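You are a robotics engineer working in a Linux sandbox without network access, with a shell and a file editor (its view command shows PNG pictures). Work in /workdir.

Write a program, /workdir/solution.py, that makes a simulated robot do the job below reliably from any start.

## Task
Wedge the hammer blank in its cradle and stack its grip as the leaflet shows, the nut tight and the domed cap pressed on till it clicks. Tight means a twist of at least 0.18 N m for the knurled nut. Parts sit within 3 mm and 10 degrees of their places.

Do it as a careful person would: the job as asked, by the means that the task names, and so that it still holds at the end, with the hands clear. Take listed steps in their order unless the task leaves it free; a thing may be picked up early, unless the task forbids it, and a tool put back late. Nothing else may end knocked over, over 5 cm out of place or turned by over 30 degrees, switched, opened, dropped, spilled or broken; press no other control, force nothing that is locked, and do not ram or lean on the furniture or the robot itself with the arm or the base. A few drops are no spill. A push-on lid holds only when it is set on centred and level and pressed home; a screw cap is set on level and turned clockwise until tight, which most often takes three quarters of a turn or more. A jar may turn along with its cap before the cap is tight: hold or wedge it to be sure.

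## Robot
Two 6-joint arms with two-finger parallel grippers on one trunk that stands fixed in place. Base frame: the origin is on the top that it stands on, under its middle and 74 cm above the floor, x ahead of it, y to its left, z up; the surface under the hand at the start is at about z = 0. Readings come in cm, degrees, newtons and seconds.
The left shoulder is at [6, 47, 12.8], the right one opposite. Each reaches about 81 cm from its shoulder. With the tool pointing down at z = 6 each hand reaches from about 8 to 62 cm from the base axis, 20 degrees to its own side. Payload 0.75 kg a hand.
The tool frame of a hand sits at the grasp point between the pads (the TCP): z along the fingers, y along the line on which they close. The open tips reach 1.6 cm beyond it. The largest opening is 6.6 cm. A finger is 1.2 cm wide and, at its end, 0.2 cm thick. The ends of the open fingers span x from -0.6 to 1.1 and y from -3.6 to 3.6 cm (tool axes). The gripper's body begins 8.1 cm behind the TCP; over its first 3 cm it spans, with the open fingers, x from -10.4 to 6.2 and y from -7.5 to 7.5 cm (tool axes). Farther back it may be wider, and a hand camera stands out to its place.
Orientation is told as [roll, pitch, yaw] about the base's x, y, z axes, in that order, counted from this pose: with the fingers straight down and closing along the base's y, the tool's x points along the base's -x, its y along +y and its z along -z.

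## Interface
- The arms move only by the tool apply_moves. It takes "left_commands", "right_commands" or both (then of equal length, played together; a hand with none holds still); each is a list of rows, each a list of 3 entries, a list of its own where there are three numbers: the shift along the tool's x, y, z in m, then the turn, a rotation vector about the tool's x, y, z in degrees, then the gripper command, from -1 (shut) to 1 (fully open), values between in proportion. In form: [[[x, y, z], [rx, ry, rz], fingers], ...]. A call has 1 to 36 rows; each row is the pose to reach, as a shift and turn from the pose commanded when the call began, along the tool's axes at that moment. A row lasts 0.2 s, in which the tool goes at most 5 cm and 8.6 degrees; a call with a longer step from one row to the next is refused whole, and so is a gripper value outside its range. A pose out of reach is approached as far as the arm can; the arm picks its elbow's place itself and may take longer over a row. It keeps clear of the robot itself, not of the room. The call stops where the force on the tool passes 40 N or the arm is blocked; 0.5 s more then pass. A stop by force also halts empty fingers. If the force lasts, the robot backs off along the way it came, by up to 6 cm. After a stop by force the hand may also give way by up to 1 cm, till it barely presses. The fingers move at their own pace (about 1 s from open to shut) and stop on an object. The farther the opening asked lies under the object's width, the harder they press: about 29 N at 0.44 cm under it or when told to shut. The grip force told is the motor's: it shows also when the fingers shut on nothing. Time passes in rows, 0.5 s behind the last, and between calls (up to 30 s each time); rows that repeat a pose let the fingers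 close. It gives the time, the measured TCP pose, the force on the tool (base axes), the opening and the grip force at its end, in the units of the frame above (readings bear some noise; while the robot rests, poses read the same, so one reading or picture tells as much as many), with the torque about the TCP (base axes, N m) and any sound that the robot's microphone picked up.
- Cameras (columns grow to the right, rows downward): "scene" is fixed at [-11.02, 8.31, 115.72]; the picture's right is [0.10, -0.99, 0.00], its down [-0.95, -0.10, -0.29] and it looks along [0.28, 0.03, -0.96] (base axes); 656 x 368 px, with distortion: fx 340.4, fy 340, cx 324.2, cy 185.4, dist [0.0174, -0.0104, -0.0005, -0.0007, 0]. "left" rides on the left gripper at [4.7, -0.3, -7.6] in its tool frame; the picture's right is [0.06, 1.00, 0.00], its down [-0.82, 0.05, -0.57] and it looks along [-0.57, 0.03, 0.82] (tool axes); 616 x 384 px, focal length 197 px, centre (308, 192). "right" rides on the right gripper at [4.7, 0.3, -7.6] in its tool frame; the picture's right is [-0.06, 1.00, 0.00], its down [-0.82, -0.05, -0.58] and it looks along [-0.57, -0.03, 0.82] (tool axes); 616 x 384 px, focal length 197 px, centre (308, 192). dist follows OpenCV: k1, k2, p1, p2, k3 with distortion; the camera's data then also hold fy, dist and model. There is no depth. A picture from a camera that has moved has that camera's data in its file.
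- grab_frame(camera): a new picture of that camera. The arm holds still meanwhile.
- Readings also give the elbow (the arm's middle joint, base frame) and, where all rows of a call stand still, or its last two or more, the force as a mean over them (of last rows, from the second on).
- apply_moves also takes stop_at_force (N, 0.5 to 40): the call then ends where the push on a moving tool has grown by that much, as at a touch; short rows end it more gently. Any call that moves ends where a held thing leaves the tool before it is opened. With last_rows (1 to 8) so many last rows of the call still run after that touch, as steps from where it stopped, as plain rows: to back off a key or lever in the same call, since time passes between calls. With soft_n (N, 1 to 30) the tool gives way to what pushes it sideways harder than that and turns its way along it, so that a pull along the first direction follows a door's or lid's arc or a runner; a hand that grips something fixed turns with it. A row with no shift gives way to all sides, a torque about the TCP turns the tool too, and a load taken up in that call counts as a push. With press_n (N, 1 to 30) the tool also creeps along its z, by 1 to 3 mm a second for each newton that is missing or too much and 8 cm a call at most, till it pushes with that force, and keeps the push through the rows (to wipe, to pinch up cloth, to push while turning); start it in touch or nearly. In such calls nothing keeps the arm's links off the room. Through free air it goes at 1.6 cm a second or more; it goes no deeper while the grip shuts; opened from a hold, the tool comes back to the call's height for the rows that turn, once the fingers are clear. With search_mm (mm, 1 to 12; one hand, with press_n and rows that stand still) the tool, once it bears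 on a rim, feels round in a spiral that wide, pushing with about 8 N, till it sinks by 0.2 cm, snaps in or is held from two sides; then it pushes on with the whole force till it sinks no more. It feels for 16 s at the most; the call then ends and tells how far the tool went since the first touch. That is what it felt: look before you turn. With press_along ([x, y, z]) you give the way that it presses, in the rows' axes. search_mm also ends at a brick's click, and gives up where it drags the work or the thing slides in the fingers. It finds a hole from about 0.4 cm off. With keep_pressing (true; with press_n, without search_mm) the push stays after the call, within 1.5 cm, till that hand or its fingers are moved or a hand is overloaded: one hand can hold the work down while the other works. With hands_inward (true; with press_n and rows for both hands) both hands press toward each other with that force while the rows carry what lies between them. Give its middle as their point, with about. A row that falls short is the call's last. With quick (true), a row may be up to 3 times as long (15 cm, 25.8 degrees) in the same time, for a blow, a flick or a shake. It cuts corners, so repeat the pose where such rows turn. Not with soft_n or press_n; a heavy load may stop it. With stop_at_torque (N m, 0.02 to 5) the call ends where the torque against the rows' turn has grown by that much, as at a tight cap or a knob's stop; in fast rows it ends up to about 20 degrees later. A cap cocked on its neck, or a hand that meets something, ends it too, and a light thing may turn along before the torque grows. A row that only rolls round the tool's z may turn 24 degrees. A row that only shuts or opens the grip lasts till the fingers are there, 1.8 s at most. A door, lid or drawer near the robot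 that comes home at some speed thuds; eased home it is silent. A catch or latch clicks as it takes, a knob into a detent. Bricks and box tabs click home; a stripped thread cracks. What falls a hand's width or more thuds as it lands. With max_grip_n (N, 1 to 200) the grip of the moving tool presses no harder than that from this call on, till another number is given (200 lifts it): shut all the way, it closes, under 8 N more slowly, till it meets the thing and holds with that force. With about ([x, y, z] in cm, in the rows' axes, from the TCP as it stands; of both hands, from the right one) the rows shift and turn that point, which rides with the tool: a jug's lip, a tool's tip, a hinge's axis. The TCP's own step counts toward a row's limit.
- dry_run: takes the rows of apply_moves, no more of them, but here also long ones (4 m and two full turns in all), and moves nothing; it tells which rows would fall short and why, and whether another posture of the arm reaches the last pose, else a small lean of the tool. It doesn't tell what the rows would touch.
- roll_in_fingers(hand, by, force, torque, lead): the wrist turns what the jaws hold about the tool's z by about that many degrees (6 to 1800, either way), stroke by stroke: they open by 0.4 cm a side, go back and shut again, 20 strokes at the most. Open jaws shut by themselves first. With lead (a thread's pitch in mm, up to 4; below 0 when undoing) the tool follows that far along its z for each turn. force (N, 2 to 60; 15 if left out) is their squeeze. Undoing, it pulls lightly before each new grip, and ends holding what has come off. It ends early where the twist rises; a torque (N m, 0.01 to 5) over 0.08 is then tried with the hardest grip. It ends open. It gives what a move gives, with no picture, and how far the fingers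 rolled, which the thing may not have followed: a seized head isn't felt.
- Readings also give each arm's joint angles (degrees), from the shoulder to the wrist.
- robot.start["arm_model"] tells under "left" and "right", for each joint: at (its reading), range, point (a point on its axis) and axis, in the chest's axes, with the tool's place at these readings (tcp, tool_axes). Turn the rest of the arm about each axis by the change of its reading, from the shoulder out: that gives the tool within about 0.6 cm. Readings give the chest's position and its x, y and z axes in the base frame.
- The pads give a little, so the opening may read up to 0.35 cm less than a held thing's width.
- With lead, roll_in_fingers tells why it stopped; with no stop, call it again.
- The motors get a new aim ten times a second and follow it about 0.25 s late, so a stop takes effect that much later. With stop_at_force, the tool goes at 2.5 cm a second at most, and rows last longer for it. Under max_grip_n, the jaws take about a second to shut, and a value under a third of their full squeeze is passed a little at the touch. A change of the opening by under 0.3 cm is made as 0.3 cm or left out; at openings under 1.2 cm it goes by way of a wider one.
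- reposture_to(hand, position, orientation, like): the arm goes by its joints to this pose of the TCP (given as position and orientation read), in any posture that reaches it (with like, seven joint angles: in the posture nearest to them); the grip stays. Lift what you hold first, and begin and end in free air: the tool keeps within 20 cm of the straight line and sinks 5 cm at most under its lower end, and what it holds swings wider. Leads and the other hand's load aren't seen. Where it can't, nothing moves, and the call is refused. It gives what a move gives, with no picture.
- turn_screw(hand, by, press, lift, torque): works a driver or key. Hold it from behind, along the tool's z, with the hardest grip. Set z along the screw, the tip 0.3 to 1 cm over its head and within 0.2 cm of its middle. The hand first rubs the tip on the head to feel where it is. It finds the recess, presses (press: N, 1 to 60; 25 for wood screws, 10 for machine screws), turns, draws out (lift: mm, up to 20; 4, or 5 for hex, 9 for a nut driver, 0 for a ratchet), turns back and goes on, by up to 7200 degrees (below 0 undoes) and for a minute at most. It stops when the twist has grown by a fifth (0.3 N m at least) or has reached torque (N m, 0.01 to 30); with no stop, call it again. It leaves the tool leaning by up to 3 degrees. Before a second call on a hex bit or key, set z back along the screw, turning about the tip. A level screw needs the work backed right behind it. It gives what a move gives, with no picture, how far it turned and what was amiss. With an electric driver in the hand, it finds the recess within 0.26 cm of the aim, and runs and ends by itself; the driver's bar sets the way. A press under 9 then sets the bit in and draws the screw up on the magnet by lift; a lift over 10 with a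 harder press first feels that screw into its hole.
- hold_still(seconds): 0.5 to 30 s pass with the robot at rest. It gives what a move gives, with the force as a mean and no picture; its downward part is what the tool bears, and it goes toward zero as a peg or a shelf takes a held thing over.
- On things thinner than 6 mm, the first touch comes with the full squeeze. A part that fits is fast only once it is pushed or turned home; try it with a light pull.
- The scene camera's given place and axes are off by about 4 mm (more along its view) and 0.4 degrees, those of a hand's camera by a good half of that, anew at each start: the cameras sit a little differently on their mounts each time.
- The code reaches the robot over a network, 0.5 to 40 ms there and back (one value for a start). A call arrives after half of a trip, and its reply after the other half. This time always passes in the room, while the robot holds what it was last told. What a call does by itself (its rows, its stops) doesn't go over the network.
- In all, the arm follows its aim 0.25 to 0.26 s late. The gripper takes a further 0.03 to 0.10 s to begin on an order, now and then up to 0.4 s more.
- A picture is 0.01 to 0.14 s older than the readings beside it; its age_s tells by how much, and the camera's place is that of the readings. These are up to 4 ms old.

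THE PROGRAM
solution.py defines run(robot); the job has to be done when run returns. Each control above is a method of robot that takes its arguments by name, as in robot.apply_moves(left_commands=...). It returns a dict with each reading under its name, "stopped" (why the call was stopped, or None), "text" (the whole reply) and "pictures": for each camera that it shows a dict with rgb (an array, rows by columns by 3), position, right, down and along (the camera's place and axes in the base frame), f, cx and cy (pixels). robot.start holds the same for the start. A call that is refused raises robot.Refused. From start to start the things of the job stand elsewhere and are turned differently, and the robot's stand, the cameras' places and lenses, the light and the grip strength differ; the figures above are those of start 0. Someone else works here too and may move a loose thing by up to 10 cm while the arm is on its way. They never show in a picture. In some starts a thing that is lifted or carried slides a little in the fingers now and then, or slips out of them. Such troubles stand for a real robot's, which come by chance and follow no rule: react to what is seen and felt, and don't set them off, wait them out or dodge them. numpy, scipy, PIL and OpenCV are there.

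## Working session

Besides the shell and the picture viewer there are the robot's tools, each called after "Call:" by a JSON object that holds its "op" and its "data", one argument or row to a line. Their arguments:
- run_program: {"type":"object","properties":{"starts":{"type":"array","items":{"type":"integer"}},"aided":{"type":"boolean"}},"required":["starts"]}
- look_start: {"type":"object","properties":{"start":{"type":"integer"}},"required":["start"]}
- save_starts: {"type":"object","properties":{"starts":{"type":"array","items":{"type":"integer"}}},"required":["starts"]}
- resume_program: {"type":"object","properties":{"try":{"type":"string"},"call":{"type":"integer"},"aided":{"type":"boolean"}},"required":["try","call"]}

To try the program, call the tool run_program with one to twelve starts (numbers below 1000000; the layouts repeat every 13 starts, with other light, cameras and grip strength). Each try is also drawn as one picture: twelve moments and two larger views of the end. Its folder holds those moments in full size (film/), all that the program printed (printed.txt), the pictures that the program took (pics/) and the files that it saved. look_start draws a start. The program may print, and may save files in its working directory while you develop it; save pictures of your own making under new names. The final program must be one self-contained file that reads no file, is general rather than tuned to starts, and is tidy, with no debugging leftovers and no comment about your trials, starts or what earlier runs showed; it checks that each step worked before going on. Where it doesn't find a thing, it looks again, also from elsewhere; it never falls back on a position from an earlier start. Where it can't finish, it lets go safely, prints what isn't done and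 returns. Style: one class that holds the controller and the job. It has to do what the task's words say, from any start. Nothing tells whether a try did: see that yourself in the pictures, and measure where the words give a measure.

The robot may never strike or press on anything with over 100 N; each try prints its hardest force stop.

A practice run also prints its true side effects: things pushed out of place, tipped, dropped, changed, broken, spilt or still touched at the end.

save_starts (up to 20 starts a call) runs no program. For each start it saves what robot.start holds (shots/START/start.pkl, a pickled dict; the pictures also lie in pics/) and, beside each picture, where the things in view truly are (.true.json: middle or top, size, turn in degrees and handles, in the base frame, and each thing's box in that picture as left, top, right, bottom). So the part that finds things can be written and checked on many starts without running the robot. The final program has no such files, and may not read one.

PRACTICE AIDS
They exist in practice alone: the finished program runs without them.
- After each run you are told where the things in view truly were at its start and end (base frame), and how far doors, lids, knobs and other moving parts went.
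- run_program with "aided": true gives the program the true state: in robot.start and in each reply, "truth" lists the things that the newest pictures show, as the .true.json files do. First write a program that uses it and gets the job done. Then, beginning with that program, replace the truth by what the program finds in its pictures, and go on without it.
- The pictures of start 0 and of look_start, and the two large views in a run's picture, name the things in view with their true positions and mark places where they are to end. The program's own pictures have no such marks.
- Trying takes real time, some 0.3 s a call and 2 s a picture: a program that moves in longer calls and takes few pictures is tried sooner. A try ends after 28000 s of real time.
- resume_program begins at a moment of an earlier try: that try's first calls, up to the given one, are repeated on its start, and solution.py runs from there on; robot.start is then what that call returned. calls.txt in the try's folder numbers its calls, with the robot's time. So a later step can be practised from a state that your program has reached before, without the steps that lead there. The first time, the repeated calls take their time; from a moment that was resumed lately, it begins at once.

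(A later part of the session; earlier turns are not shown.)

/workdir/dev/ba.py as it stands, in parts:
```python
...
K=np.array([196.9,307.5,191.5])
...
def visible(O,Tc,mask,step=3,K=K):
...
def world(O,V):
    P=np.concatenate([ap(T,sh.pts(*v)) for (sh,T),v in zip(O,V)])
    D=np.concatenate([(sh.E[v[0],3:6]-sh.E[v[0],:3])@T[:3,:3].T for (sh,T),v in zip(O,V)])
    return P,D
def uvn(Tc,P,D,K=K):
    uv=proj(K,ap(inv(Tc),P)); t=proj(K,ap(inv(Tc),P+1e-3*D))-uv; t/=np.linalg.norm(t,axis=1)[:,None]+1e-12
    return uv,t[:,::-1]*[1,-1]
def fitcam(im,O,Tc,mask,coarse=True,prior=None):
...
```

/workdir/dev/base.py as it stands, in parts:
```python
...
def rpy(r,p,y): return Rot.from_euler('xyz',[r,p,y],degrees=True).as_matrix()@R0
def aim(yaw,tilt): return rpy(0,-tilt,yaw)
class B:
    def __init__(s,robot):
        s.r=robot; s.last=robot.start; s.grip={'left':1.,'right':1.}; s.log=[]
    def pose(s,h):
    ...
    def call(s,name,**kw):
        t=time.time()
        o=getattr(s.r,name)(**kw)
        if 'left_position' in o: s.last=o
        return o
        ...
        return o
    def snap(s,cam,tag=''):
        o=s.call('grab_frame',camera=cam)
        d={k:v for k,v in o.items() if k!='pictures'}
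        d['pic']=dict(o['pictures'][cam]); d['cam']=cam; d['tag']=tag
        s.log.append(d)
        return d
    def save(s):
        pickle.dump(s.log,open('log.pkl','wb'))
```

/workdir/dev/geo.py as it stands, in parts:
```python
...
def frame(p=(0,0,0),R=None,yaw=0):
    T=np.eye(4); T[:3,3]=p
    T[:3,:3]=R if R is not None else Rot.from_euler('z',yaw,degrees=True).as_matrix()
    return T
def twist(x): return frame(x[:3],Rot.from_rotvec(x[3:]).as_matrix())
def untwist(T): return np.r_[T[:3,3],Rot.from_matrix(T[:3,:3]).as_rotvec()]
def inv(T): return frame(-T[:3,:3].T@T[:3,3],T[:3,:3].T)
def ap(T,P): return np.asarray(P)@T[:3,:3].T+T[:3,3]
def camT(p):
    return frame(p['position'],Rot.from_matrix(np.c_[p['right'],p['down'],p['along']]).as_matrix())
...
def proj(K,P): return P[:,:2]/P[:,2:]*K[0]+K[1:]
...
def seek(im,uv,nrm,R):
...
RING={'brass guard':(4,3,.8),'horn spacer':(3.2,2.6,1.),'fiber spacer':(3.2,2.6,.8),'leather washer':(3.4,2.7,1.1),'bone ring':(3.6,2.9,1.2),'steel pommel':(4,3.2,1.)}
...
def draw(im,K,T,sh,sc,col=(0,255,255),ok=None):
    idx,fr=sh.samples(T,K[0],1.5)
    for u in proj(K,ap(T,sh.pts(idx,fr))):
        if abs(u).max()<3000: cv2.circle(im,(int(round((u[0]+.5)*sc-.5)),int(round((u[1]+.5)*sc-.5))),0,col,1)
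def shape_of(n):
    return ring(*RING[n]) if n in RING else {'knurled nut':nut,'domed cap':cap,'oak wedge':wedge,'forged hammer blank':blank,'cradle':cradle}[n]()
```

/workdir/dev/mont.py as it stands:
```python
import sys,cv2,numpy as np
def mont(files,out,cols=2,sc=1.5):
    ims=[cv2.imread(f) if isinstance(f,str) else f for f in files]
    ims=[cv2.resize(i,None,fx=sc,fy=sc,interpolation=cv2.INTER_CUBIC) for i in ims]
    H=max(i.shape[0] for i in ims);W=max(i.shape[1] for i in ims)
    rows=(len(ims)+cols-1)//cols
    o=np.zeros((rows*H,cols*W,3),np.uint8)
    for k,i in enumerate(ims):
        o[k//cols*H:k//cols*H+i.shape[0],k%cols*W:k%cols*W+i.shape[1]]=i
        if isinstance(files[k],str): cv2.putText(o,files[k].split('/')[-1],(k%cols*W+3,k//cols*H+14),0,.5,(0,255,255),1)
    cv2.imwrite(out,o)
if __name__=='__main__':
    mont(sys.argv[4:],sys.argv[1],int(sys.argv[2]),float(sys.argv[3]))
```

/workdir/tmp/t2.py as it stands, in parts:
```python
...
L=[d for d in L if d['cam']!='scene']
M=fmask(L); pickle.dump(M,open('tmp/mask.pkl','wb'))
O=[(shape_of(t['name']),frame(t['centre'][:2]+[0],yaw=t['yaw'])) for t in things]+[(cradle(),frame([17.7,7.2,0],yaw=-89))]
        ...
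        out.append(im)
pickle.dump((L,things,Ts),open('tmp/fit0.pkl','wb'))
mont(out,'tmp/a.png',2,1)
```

View /workdir/tmp/a.png

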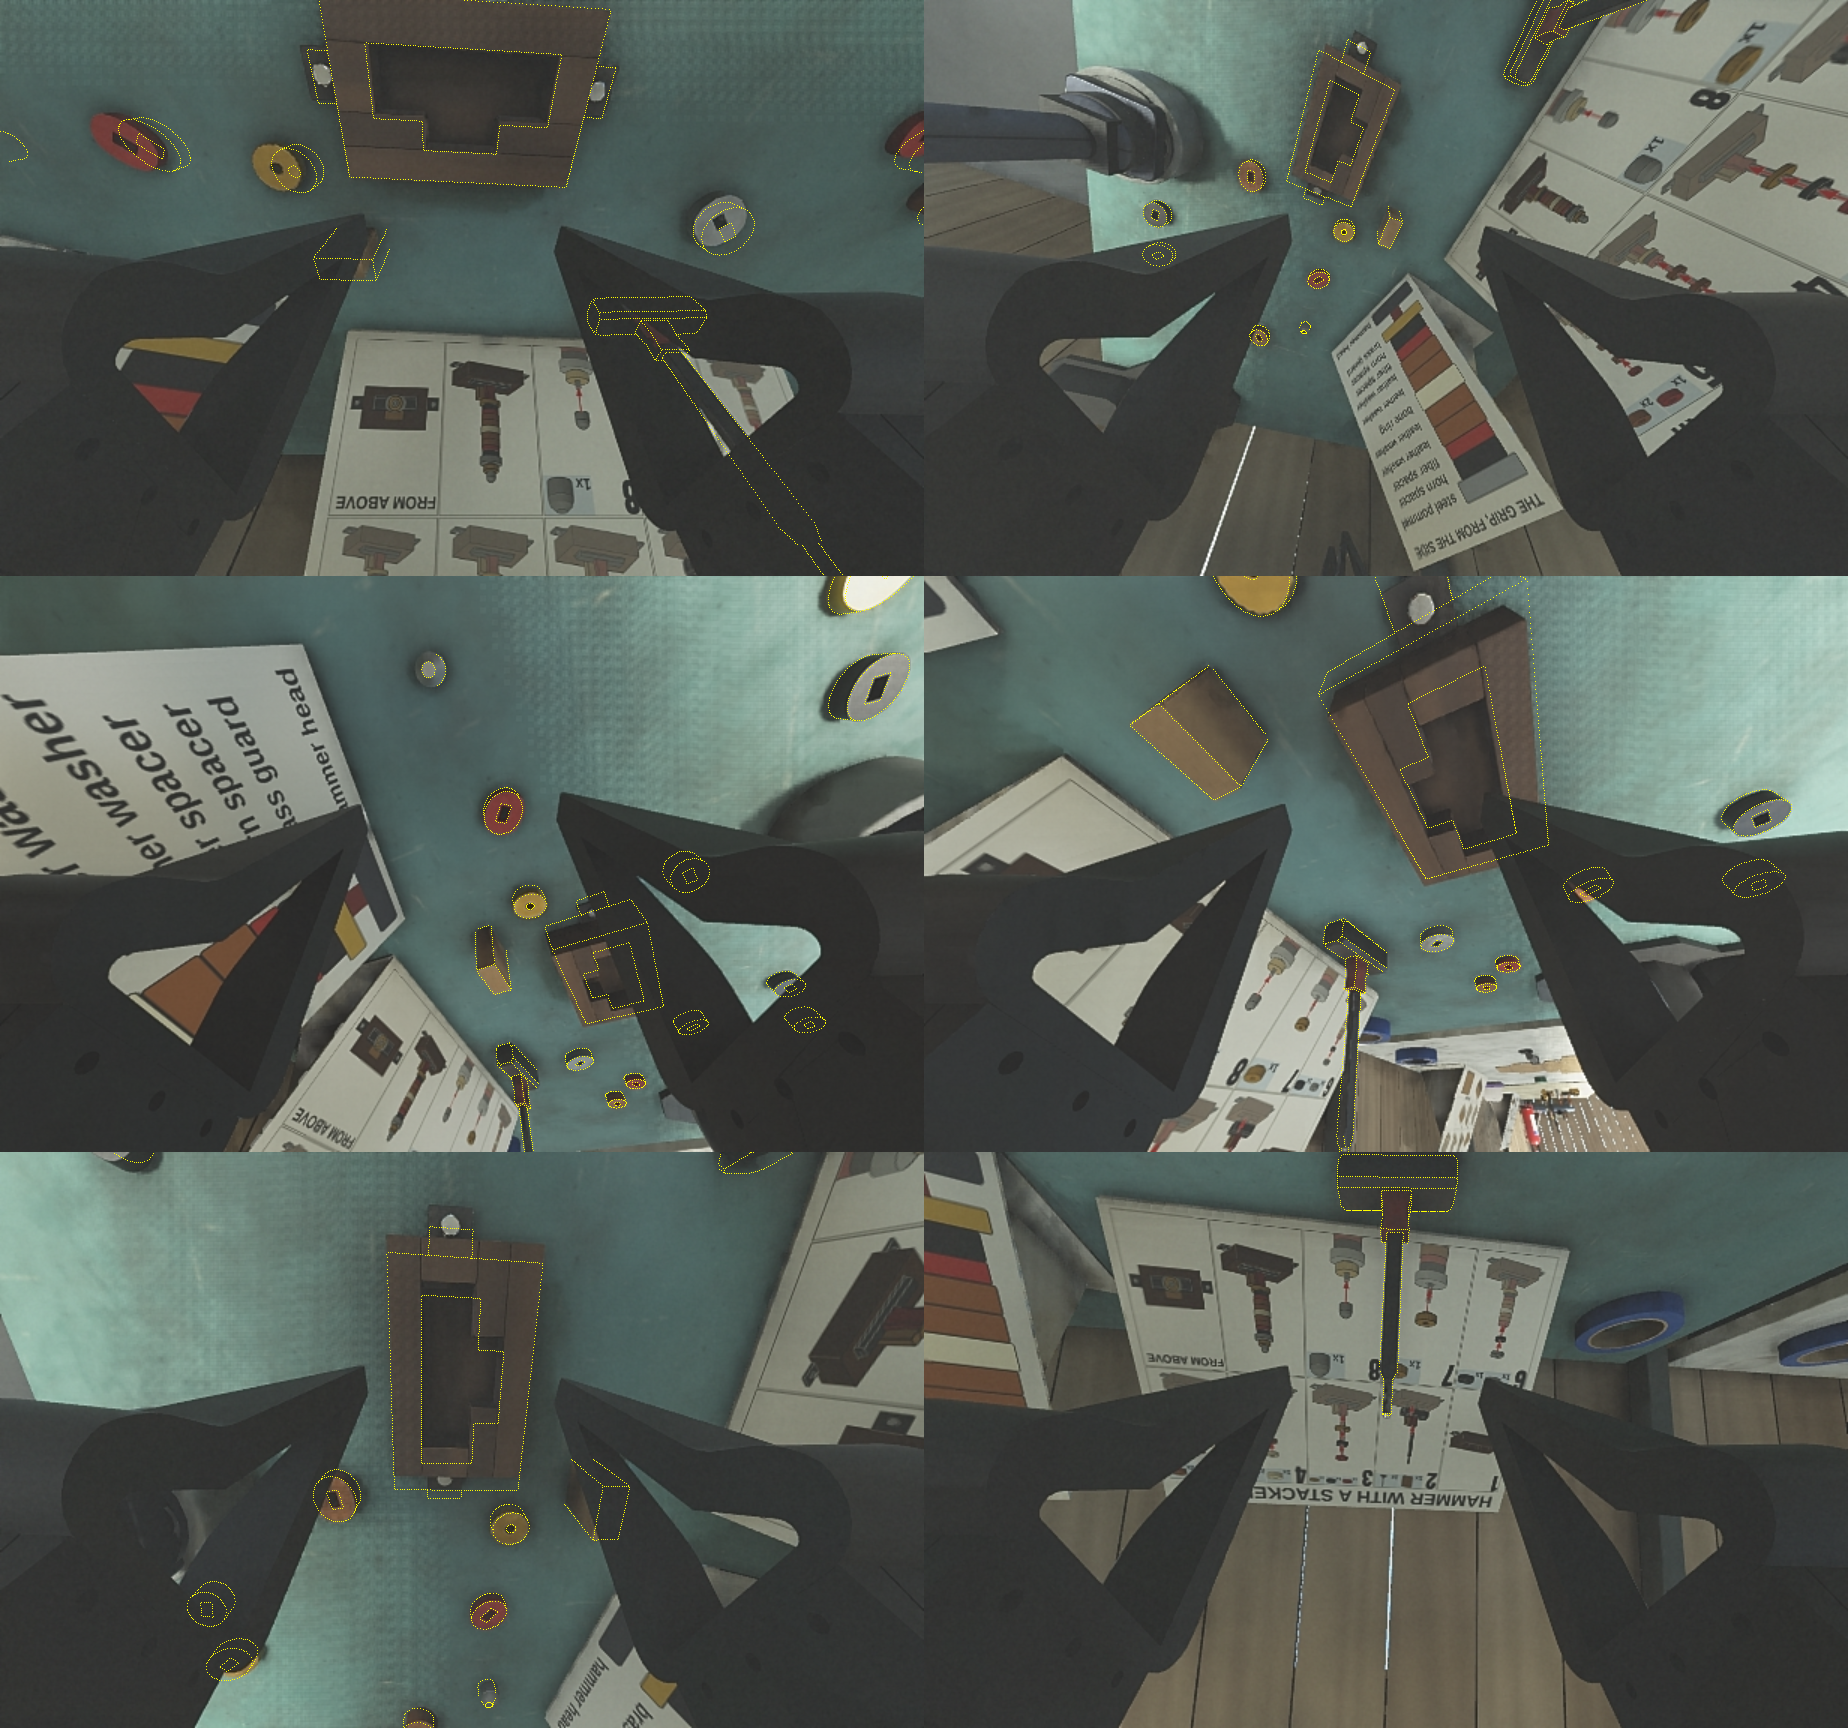

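```bash
cd /workdir; cat > tmp/t3.py <<'E'
import sys;sys.path.insert(0,'dev')
from ba import *
import geo
L,things,Ts=pickle.load(open('tmp/fit0.pkl','rb')); M=pickle.load(open('tmp/mask.pkl','rb'))
things=things+[dict(name='cradle',centre=[17.7,8.15,0],yaw=-89)]
def defaults(f): return {k:v.default for k,v in inspect.signature(f).parameters.items()}
FN={'cradle':cradle,'knurled nut':nut,'domed cap':cap,'oak wedge':wedge,'forged hammer blank':blank}
dims={n:defaults(f) for n,f in FN.items()}
for n,v in RING.items(): FN[n]=ring; dims[n]=dict(a=v[0],b=v[1],h=v[2],sa=1.36,sb=.76)
keys=[(n,k) for n in dims for k in dims[n]]
d0=np.array([dims[n][k] for n,k in keys]); p0=np.array([t['centre'][:2]+[t['yaw']] for t in things],float)
def build(d,p):
    D={n:{} for n in dims}
    for (n,k),v in zip(keys,d): D[n][k]=v
    S={n:FN[n](**D[n]) for n in D}
    return [(S[t['name']],frame([q[0],q[1],0],yaw=q[2])) for t,q in zip(things,p)]
d=d0.copy();p=p0.copy();O=build(d,p)
use=[];TC=[]
for i,e in enumerate(L):
    Tc,n,q=fitcam(e['pic']['rgb'],O,camT(e['pic']),M[e['cam']])
    if n>200 and q>.55: use.append(i);TC.append(Tc)
print(use)
Kx=K.copy()
for R in [4,3,2.5,2,2,1.5]:
    O=build(d,p); ms=[]
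    for i,Tc in zip(use,TC):
        V=visible(O,Tc,M[L[i]['cam']],K=Kx);P,D=world(O,V);uv,n=uvn(Tc,P,D,Kx);off,g=seek(L[i]['pic']['rgb'].astype(np.float32),uv,n,R)
        ms.append((V,n,uv+n*off[:,None],np.clip(g/15,0,1)))
    nd,npz=len(d),p.size
    def one(O,k,T,Kx):
        V,n,tg,w=ms[k]; P,_=world(O,V); return w*((proj(Kx,ap(inv(T),P))-tg)*n).sum(1)
    def allr(O,Kx): return np.concatenate([one(O,k,TC[k],Kx) for k in range(len(use))])
    r=allr(O,Kx); J=np.zeros((len(r),nd+npz+3+6*len(use)))
    for j in range(nd): e=d.copy();e[j]+=1e-3; J[:,j]=(allr(build(e,p),Kx)-r)/1e-3
    for j in range(npz):
        e=p.copy();e.flat[j]+=1e-3; O2=[(s,frame([q[0],q[1],0],yaw=q[2])) for (s,_),q in zip(O,e)]; J[:,nd+j]=(allr(O2,Kx)-r)/1e-3
    for j in range(3): J[:,nd+npz+j]=(allr(O,Kx+np.eye(3)[j]*1e-3)-r)/1e-3
    o=0
    for k in range(len(use)):
        r0=one(O,k,TC[k],Kx)
        for j in range(6): J[o:o+len(r0),nd+npz+3+6*k+j]=(one(O,k,TC[k]@twist(np.eye(6)[j]*1e-4),Kx)-r0)/1e-4
        o+=len(r0)
    pw=np.r_[np.full(nd,1/.3),np.tile([1/.01,1/.01,1/.2],len(p)),[.1,.1,.1],np.full(6*len(use),.1)]; pw[nd+npz-3:nd+npz]=.1
    pr=np.r_[d-d0,(p-p0).ravel(),Kx-K,np.zeros(6*len(use))]
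    x=np.zeros(J.shape[1])
    for it in range(6):
        w=1/(1+((r+J@x)/(R/4))**2); H=J.T@(J*w[:,None])+np.diag(pw**2)
        x=-np.linalg.solve(H,J.T@(w*r)+pw**2*pr)
    d+=x[:nd];p+=x[nd:nd+npz].reshape(-1,3);Kx+=x[nd+npz:nd+npz+3]
    TC=[T@twist(x[nd+npz+3+6*k:][:6]) for k,T in enumerate(TC)]
    print(R,np.median(abs(r)),Kx)
sd=np.sqrt(np.diag(np.linalg.inv(H)))
for n in dims: print(n,{k:(round(float(v),3),round(float(s),2)) for (m,k),v,s in zip(keys,d,sd) if m==n})
print(p-p0,p[-1])
pickle.dump((use,TC,d,p,keys,Kx),open('tmp/ba.pkl','wb'))
for i,Tc in zip(use,TC):
    T0=camT(L[i]['pic']);e=untwist(inv(T0)@Tc); print(i,L[i]['cam'],e[:3],np.degrees(e[3:]))
O=build(d,p);out=[]
for i in [7,17,26,30,33,39]:
    if i not in use: continue
    im=cv2.resize(L[i]['pic']['rgb'][:,:,::-1],None,fx=3,fy=3)
    for sh,T in O: draw(im,Kx,inv(TC[use.index(i)])@T,sh,3)
    out.append(im[:900,600:1250])
mont(out,'tmp/a.png',3,1)
E
time python3 tmp/t3.py
```

```text
[0, 6, 8, 9, 10, 11, 12, 13, 14, 15, 16, 17, 22, 25, 26, 27, 29, 30, 31, 32, 33, 34, 35, 36, 37, 38, 39]
4 0.39253514934543593 [196.821 307.884 191.62 ]
3 0.23772878152748572 [196.887 307.837 191.69 ]
2.5 0.19211634993345217 [196.735 307.752 191.324]
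2 0.16914682087073946 [196.703 307.744 191.159]
2 0.1630369871813066 [196.72  307.744 191.138]
1.5 0.15772856771467086 [196.788 307.747 191.176]
cradle {'L': (12.349, 0.01), 'y0': (-2.969, 0.01), 'y1': (4.581, 0.01), 'h': (2.75, 0.01), 'pl': (8.662, 0.02), 'pw': (2.749, 0.01), 'nl': (3.77, 0.02), 'ny': (2.946, 0.01), 'tl': (2.257, 0.01), 'tw': (2.442, 0.02), 'th': (0.086, 0.01)}
knurled nut {'d': (2.638, 0.01), 'h': (1.148, 0.01), 'hole': (0.713, 0.02)}
domed cap {'d': (1.605, 0.02), 'h1': (1.006, 0.07), 'h': (1.582, 0.02), 't': (0.693, 0.02)}
oak wedge {'a': (3.572, 0.01), 'b': (1.605, 0.01), 'h': (4.573, 0.01), 'b1': (1.38, 0.03), 'c': (0.312, 0.3), 'a0': (3.359, 0.04), 'b0': (1.133, 0.03)}
forged hammer blank {'L': (8.486, 0.02), 'w': (2.594, 0.01), 'h': (2.568, 0.01), 'c': (0.398, 0.01), 'e': (0.254, 0.03), 'na': (2.139, 0.03), 'nb': (1.382, 0.03), 'nm': (1.669, 0.03), 'nt': (1.984, 0.02), 'nbt': (1.25, 0.01), 'z1': (5.481, 0.01), 'ta': (1.077, 0.01), 'tb': (0.566, 0.01), 'z2': (15.768, 0.11), 'z3': (16.267, 0.11), 'd': (0.578, 0.01), 'top': (18.538, 0.03)}
brass guard {'a': (3.994, 0.06), 'b': (2.946, 0.07), 'h': (0.704, 0.03), 'sa': (1.337, 0.28), 'sb': (0.731, 0.22)}
horn spacer {'a': (3.259, 0.02), 'b': (2.65, 0.02), 'h': (0.944, 0.01), 'sa': (1.201, 0.04), 'sb': (0.685, 0.03)}
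fiber spacer {'a': (3.246, 0.02), 'b': (2.635, 0.02), 'h': (0.761, 0.01), 'sa': (1.178, 0.03), 'sb': (0.68, 0.03)}
leather washer {'a': (3.491, 0.01), 'b': (2.766, 0.01), 'h': (1.076, 0.01), 'sa': (1.147, 0.02), 'sb': (0.675, 0.01)}
bone ring {'a': (3.669, 0.07), 'b': (3.047, 0.09), 'h': (1.179, 0.05), 'sa': (1.246, 0.21), 'sb': (0.638, 0.13)}
steel pommel {'a': (4.072, 0.02), 'b': (3.232, 0.02), 'h': (0.964, 0.01), 'sa': (1.206, 0.03), 'sb': (0.689, 0.02)}
[[ 0.004 -0.01   0.126]
 [ 0.004 -0.001 -0.287]
 [ 0.002 -0.003 -0.01 ]
 [ 0.009  0.003  0.014]
 [-0.018  0.019 -0.004]
 [-0.005 -0.002 -0.001]
 [ 0.011  0.003 -0.017]
 [-0.    -0.    -0.   ]
 [ 0.004 -0.007  0.016]
 [-0.019  0.009  0.014]
 [-0.003  0.002 -0.003]
 [-0.003 -0.002  0.005]
 [ 0.004 -0.001  0.016]
 [ 0.014 -0.013  0.003]
 [-0.004  0.002 -0.   ]
 [ 0.28  -0.156 -0.94 ]] [ 17.98    7.994 -89.94 ]
0 left [-0.138  0.308 -0.043] [0.317 2.526 0.847]
6 left [-0.312  0.103  0.073] [-2.162  0.951  1.096]
8 left [0.176 0.196 0.025] [1.415 1.427 1.78 ]
9 left [0.011 0.264 0.08 ] [1.492 2.327 0.561]
10 left [ 0.186  0.299 -0.141] [2.324 1.242 0.042]
11 right [0.03  0.425 0.183] [ 1.901 -1.204 -0.064]
12 right [-0.049  0.436  0.278] [ 1.378 -1.675 -0.54 ]
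13 right [-0.51   0.008 -0.163] [ 2.046 -0.591  0.249]
14 right [-0.515  0.045 -0.172] [ 2.082 -0.225  0.423]
15 right [-0.577  0.036 -0.236] [ 2.091 -0.765  0.144]
16 right [-0.522 -0.021 -0.167] [ 2.106 -0.532  0.205]
17 right [-0.612 -0.007 -0.101] [ 2.077 -0.842 -0.033]
22 left [ 0.361  0.395 -0.286] [-1.21  -0.952  0.622]
25 left [ 0.266  0.27  -0.128] [1.895 1.625 1.227]
26 left [ 0.183  0.256 -0.095] [1.86  1.899 1.043]
27 left [-0.286  0.373  0.382] [-2.232  0.363  0.501]
29 left [-0.27   0.271  0.349] [-2.102 -0.215  1.002]
30 left [-0.292  0.317  0.354] [-1.732  0.043  1.319]
31 left [0.066 0.047 0.045] [ 2.525 -0.751  0.378]
32 left [-0.059 -0.062  0.085] [ 2.099 -1.721 -0.42 ]
33 left [-0.084 -0.027  0.198] [ 1.409 -2.306 -0.554]
34 left [-0.036  0.097  0.203] [ 1.168 -2.325 -0.083]
35 right [-0.187  0.043  0.079] [0.711 1.245 1.364]
36 right [-0.234 -0.04  -0.116] [0.957 1.243 1.326]
37 right [-0.316 -0.113 -0.23 ] [1.592 0.819 1.066]
38 right [-0.291 -0.098 -0.229] [1.487 0.892 1.091]
39 right [-0.327 -0.098 -0.245] [1.653 0.741 0.958]
real	0m21.621s
user	0m23.221s
sys	0m0.240s
```

View /workdir/tmp/a.png

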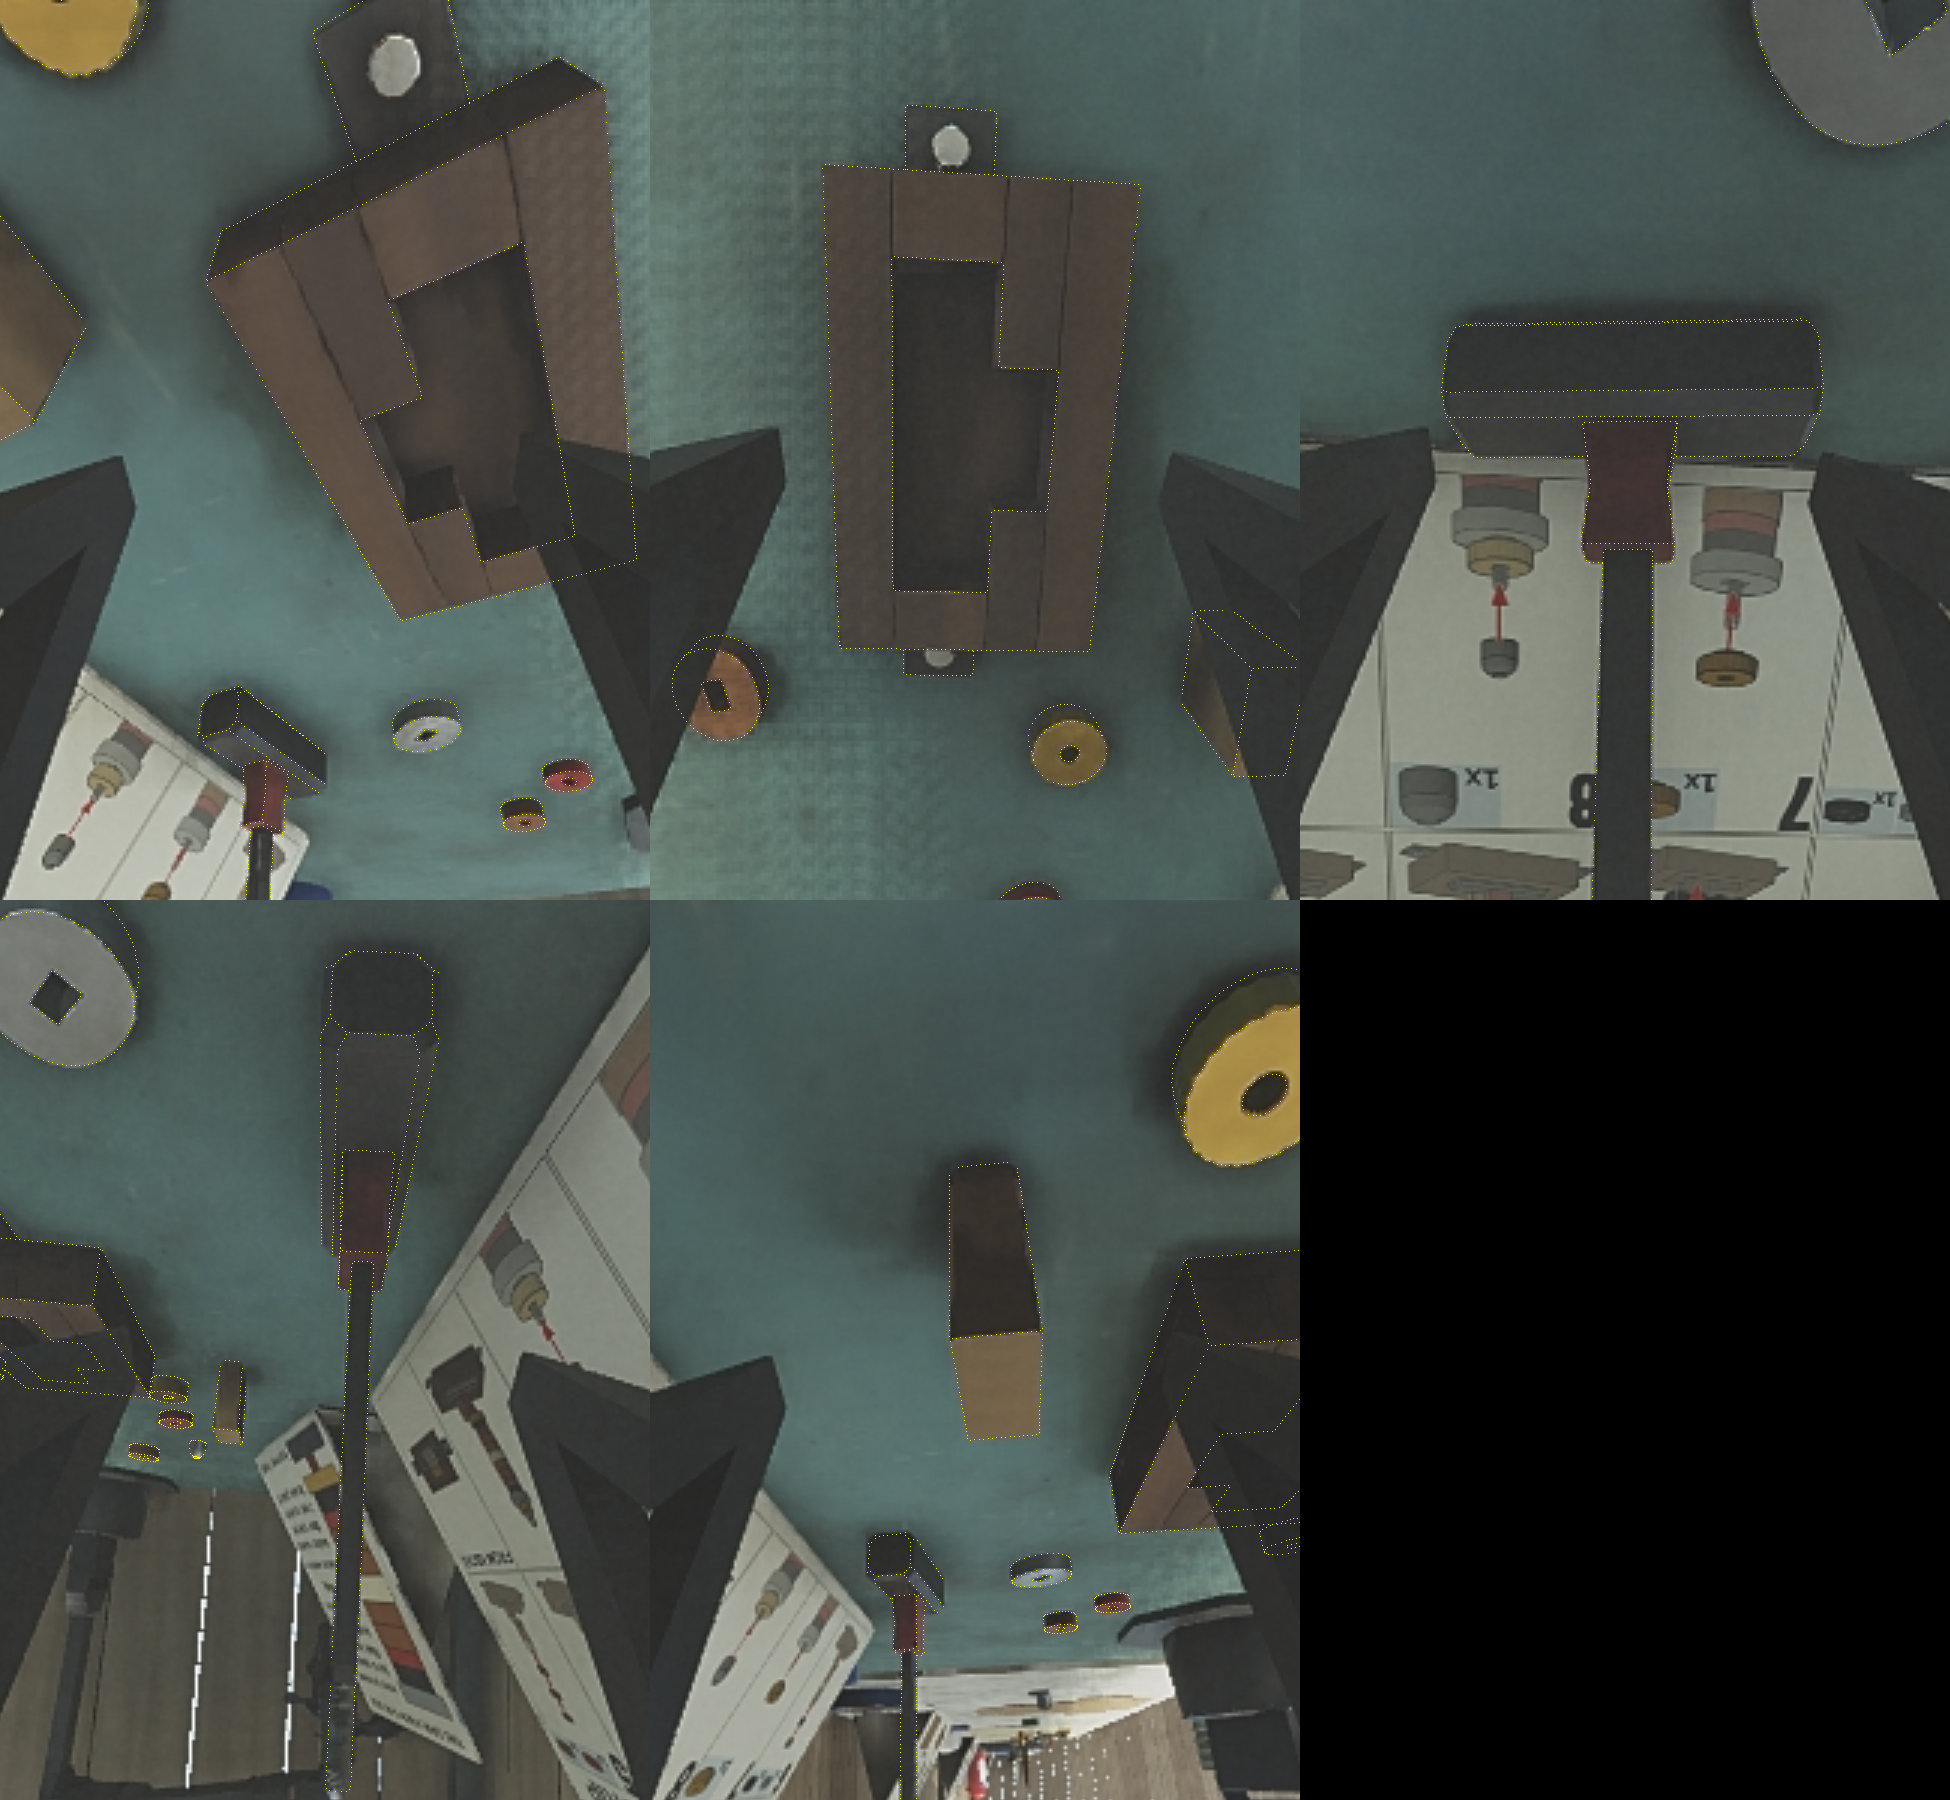

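```bash
cd /workdir; python3 - <<'E'
s=open('dev/base.py').read()
s=s.replace("d['pic']=dict(o['pictures'][cam]);","d['rd']={k:v for k,v in s.last.items() if k not in('pictures','truth')}; d['cmd']={k:v.copy() for k,v in s.cmd.items()}; d['pic']=dict(o['pictures'][cam]);")
s=s.replace("s.log=[]","s.log=[]; s.cmd={}")
s=s.replace("    def snap(",'''    def sync(s,h,p,o):
        r=s.call('reposture_to',hand=h,position=list(p),orientation=list(o)); T=np.eye(4); T[:3,3]=p; T[:3,:3]=rpy(*o); s.cmd[h]=T
        print(r['text'].split('\\n')[:4],r['stopped'],r[h+'_position'],r[h+'_orientation'])
    def to(s,h,p,R=None,grip=None,v=3.,w=7.,hold=0,**kw):
        C=s.cmd[h]; Ra=C[:3,:3]
        if R is None: R=Ra
        if grip is not None: s.grip[h]=grip
        d=Ra.T@(np.array(p,float)-C[:3,3]); rv=Rot.from_matrix(Ra.T@R).as_rotvec(degrees=True)
        n=int(min(36-hold,max(1,np.ceil(max(np.linalg.norm(d)/v,np.linalg.norm(rv)/w)))))
        rows=[[list(d*min(i,n)/n/100),list(rv*min(i,n)/n),s.grip[h]] for i in range(1,n+1+hold)]
        o=s.call('apply_moves',**{h+'_commands':rows},**kw)
        T=np.eye(4); T[:3,3]=p; T[:3,:3]=R; s.cmd[h]=T
        print(h,'cmd',np.round(p,2),'->',o[h+'_position'],o[h+'_orientation'],o[h+'_wrist_force'],o[h+'_joint angles'],o[h+'_grip_width'],o['stopped'],'t',o['time'])
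        return o
    def snap(''')
open('dev/base.py','w').write(s)
E
cat > dev/e1.py <<'E'
def run(robot):
    b=B(robot)
    b.sync('left',[28,38,26],[0,0,-30])
    b.to('left',[18,22,26],aim(-90,0))
    P=np.array([18,8,21.]); b.to('left',P); b.snap('left','s')
    for ax in range(3):
        for k in [1,2,3,4,5,6,5,4,3,2,1,0,-1,-2,-3,-4,-5,-6,-4,-2,0,2,4,2,0]:
            b.to('left',P+np.eye(3)[ax]*k*.2); b.snap('left','s')
    b.call('hold_still',seconds=5); b.snap('left','s')
    b.to('left',[20,16,22],aim(-90,55))
    b.sync('right',[36,-44,18],[0,0,0])
    b.to('right',[30,-38,8],aim(30,0))
    b.to('right',[22,-20,10],aim(60,0))
    b.to('right',[20,-3,14],aim(90,0))
    for y in [90,135,180,45,0]:
        b.to('right',[20,-3,14],aim(y,0)); b.snap('left','g')
    b.to('right',[20,-3,14],aim(0,0),grip=-1,hold=5); b.snap('left','g'); b.snap('right','c')
    b.to('right',[20,-3,14],aim(90,0)); b.snap('left','g')
    b.to('right',[20,3,22],aim(90,80)); b.snap('left','g')
    b.to('right',[20,3,22],aim(90,80),grip=0,hold=5); b.snap('left','g'); b.snap('right','c')
    b.to('right',[20,3,22],aim(90,80),grip=1,hold=5); b.snap('left','g'); b.snap('right','c')
    print(b.call('dry_run',right_commands=[[[0,0,0.05*i],[0,0,0],1] for i in range(1,10)]))
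    b.save()
E
cat dev/base.py dev/e1.py > solution.py
```

```text
(no output)
```

Call:
{"op": "run_program", "data": {
  "starts": [0]
}}

```text
start 0: the program ran to its end; ended at 103 s after 185 calls; force stops 0; side effects: none; picture: runs/004_start0/film.png
truly, at the start (base frame, cm): forged hammer blank middle [32.8, 23.6, 9.4], turned -85.0 degrees; oak wedge middle [27.5, 0.5, 2.3], turned -88.0 degrees; brass guard middle [1.3, -15.9, 0.4], turned -136.0 degrees; horn spacer middle [1.9, 18.5, 0.5], turned -65.0 degrees; fiber spacer middle [21.9, -11.4, 0.4], turned -127.0 degrees; leather washer middle [22.6, 41.6, 0.6], turned -90.0 degrees; leather washer middle [10.6, -0.8, 0.6], turned -78.0 degrees; bone ring middle [-0.7, 26.7, 0.6], turned -66.0 degrees; leather washer middle [16.4, -25.2, 0.6], turned -62.0 degrees; leather washer middle [11.1, 22.4, 0.6], turned -142.0 degrees; fiber spacer middle [19.0, 36.3, 0.4], turned -75.0 degrees; horn spacer middle [0.9, -10.0, 0.5], turned -97.0 degrees; steel pommel middle [25.0, 26.4, 0.5], turned -134.0 degrees; knurled nut middle [22.7, -2.9, 0.6], turned -61.0 degrees; domed cap middle [22.6, -20.9, 0.8], turned -70.0 degrees; mug middle [49.0, -39.5, 4.8], turned -99.0 degrees
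truly, at the end (base frame, cm): forged hammer blank middle [32.8, 23.6, 9.4], turned -85.0 degrees; oak wedge middle [27.5, 0.5, 2.3], turned -88.0 degrees; brass guard middle [1.3, -15.9, 0.4], turned -136.0 degrees; horn spacer middle [1.9, 18.5, 0.5], turned -65.0 degrees; fiber spacer middle [21.9, -11.4, 0.4], turned -127.0 degrees; leather washer middle [22.6, 41.6, 0.6], turned -90.0 degrees; leather washer middle [10.6, -0.8, 0.6], turned -78.0 degrees; bone ring middle [-0.7, 26.7, 0.6], turned -66.0 degrees; leather washer middle [16.4, -25.2, 0.6], turned -62.0 degrees; leather washer middle [11.1, 22.4, 0.6], turned -142.0 degrees; fiber spacer middle [19.0, 36.3, 0.4], turned -75.0 degrees; horn spacer middle [0.9, -10.0, 0.5], turned -97.0 degrees; knurled nut middle [22.7, -2.9, 0.6], turned -61.0 degrees; domed cap middle [22.6, -20.9, 0.8], turned -70.0 degrees; leaflet middle [47.3, 19.3, 13.3], turned -92.0 degrees; grip chart middle [40.1, -17.6, 13.3], turned -105.0 degrees
-53.6, -89.8] [2.8, -3.8, 1.5] [46.7, -26.6, 0.0, 134.0, 54.7, 42.9, -75.3] 6.59 None t 72.4
['time: 73.4', 'left_position: [19.91, 15.96, 21.49]', 'left_orientation: [-1.0, -53.9, -89.3]', 'left_wrist_force: [3.5, -4.9, 2.5]'] None [36.08, -44.17, 17.35] [-0.2, 1.3, 0.2]
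right cmd [ 30 -38   8] -> [30.2, -38.18, 8.16] [0.0, 0.5, 29.2] [1.6, -0.2, 2.4] [20.1, -11.0, 0.0, 131.6, -0.1, 60.0, -9.0] 6.59 None t 74.9
right cmd [ 22 -20  10] -> [21.61, -20.47, 9.53] [0.0, 1.1, 59.8] [-2.2, -6.1, -0.9] [59.6, -2.9, 0.0, 119.8, 0.0, 64.3, -0.2] 6.59 None t 76.9
right cmd [20 -3 14] -> [20.05, -3.48, 13.26] [0.4, 1.4, 89.3] [-3.0, -9.1, -1.8] [72.1, 21.9, 0.0, 78.1, 0.0, 81.6, -17.2] 6.59 None t 78.7
right cmd [20 -3 14] -> [20.05, -3.44, 13.27] [0.4, 1.4, 89.6] [-2.3, -5.9, -0.3] [72.1, 21.9, 0.0, 78.0, 0.0, 81.5, -17.5] 6.59 None t 79.5
right cmd [20 -3 14] -> [20.03, -3.41, 13.26] [1.2, 0.6, 134.4] [-2.8, -8.3, -2.2] [72.1, 21.9, 0.0, 78.0, 0.0, 81.4, -62.3] 6.59 None t 81.5
right cmd [20 -3 14] -> [20.04, -3.35, 13.2] [1.3, -0.4, 179.4] [-2.3, -7.4, -1.6] [72.2, 22.1, 0.0, 78.0, 0.0, 81.3, -107.3] 6.59 None t 83.4
right cmd [20 -3 14] -> [20.0, -3.34, 13.2] [-0.6, 1.3, 45.4] [-1.5, -5.0, -1.1] [72.2, 22.1, 0.0, 77.9, 0.1, 81.5, 26.8] 6.59 None t 88.0
right cmd [20 -3 14] -> [20.06, -3.3, 13.19] [-1.2, 0.3, 0.5] [-1.0, -4.0, 0.1] [72.2, 22.1, 0.0, 77.9, -0.1, 81.3, 71.7] 6.59 None t 90.0
right cmd [20 -3 14] -> [20.07, -3.17, 13.17] [-1.0, 0.3, 0.0] [0.1, 0.2, 0.5] [72.2, 22.1, 0.0, 77.9, 0.0, 81.0, 72.1] 0.0 None t 92.6
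right cmd [20 -3 14] -> [20.09, -3.19, 13.16] [0.2, 1.1, 89.3] [0.0, -3.1, 0.4] [72.2, 22.2, 0.0, 77.9, -0.1, 81.1, -17.2] 0.0 None t 95.9
right cmd [20  3 22] -> [19.76, 3.06, 21.56] [-0.4, -78.8, 90.8] [0.1, 0.9, 3.4] [65.5, 5.1, 0.0, 118.8, 128.9, 32.0, -138.9] 0.0 None t 98.8
right cmd [20  3 22] -> [19.72, 3.04, 21.53] [-0.1, -79.2, 90.6] [-0.4, 1.4, 3.1] [65.4, 5.2, 0.0, 119.0, 129.7, 32.7, -139.7] 3.31 None t 101.0
right cmd [20  3 22] -> [19.85, 3.05, 21.48] [2.1, -79.4, 88.1] [-1.0, -1.0, 2.8] [65.4, 5.3, 0.0, 119.1, 130.5, 32.8, -139.9] 6.59 None t 103.3
{'stopped': None, 'text': 'right hand would fall short: row 6, 7, 8, 9 (row 6: the arm would meet the other arm; short by 5.2 cm and 0.0 degrees; no clear posture reaches the last pose from here)', 'right hand would fall short': 'row 6, 7, 8, 9 (row 6: the arm would meet the other arm; short by 5.2 cm and 0.0 degrees; no clear posture reaches the last pose from here)', 'pictures': {}}
```

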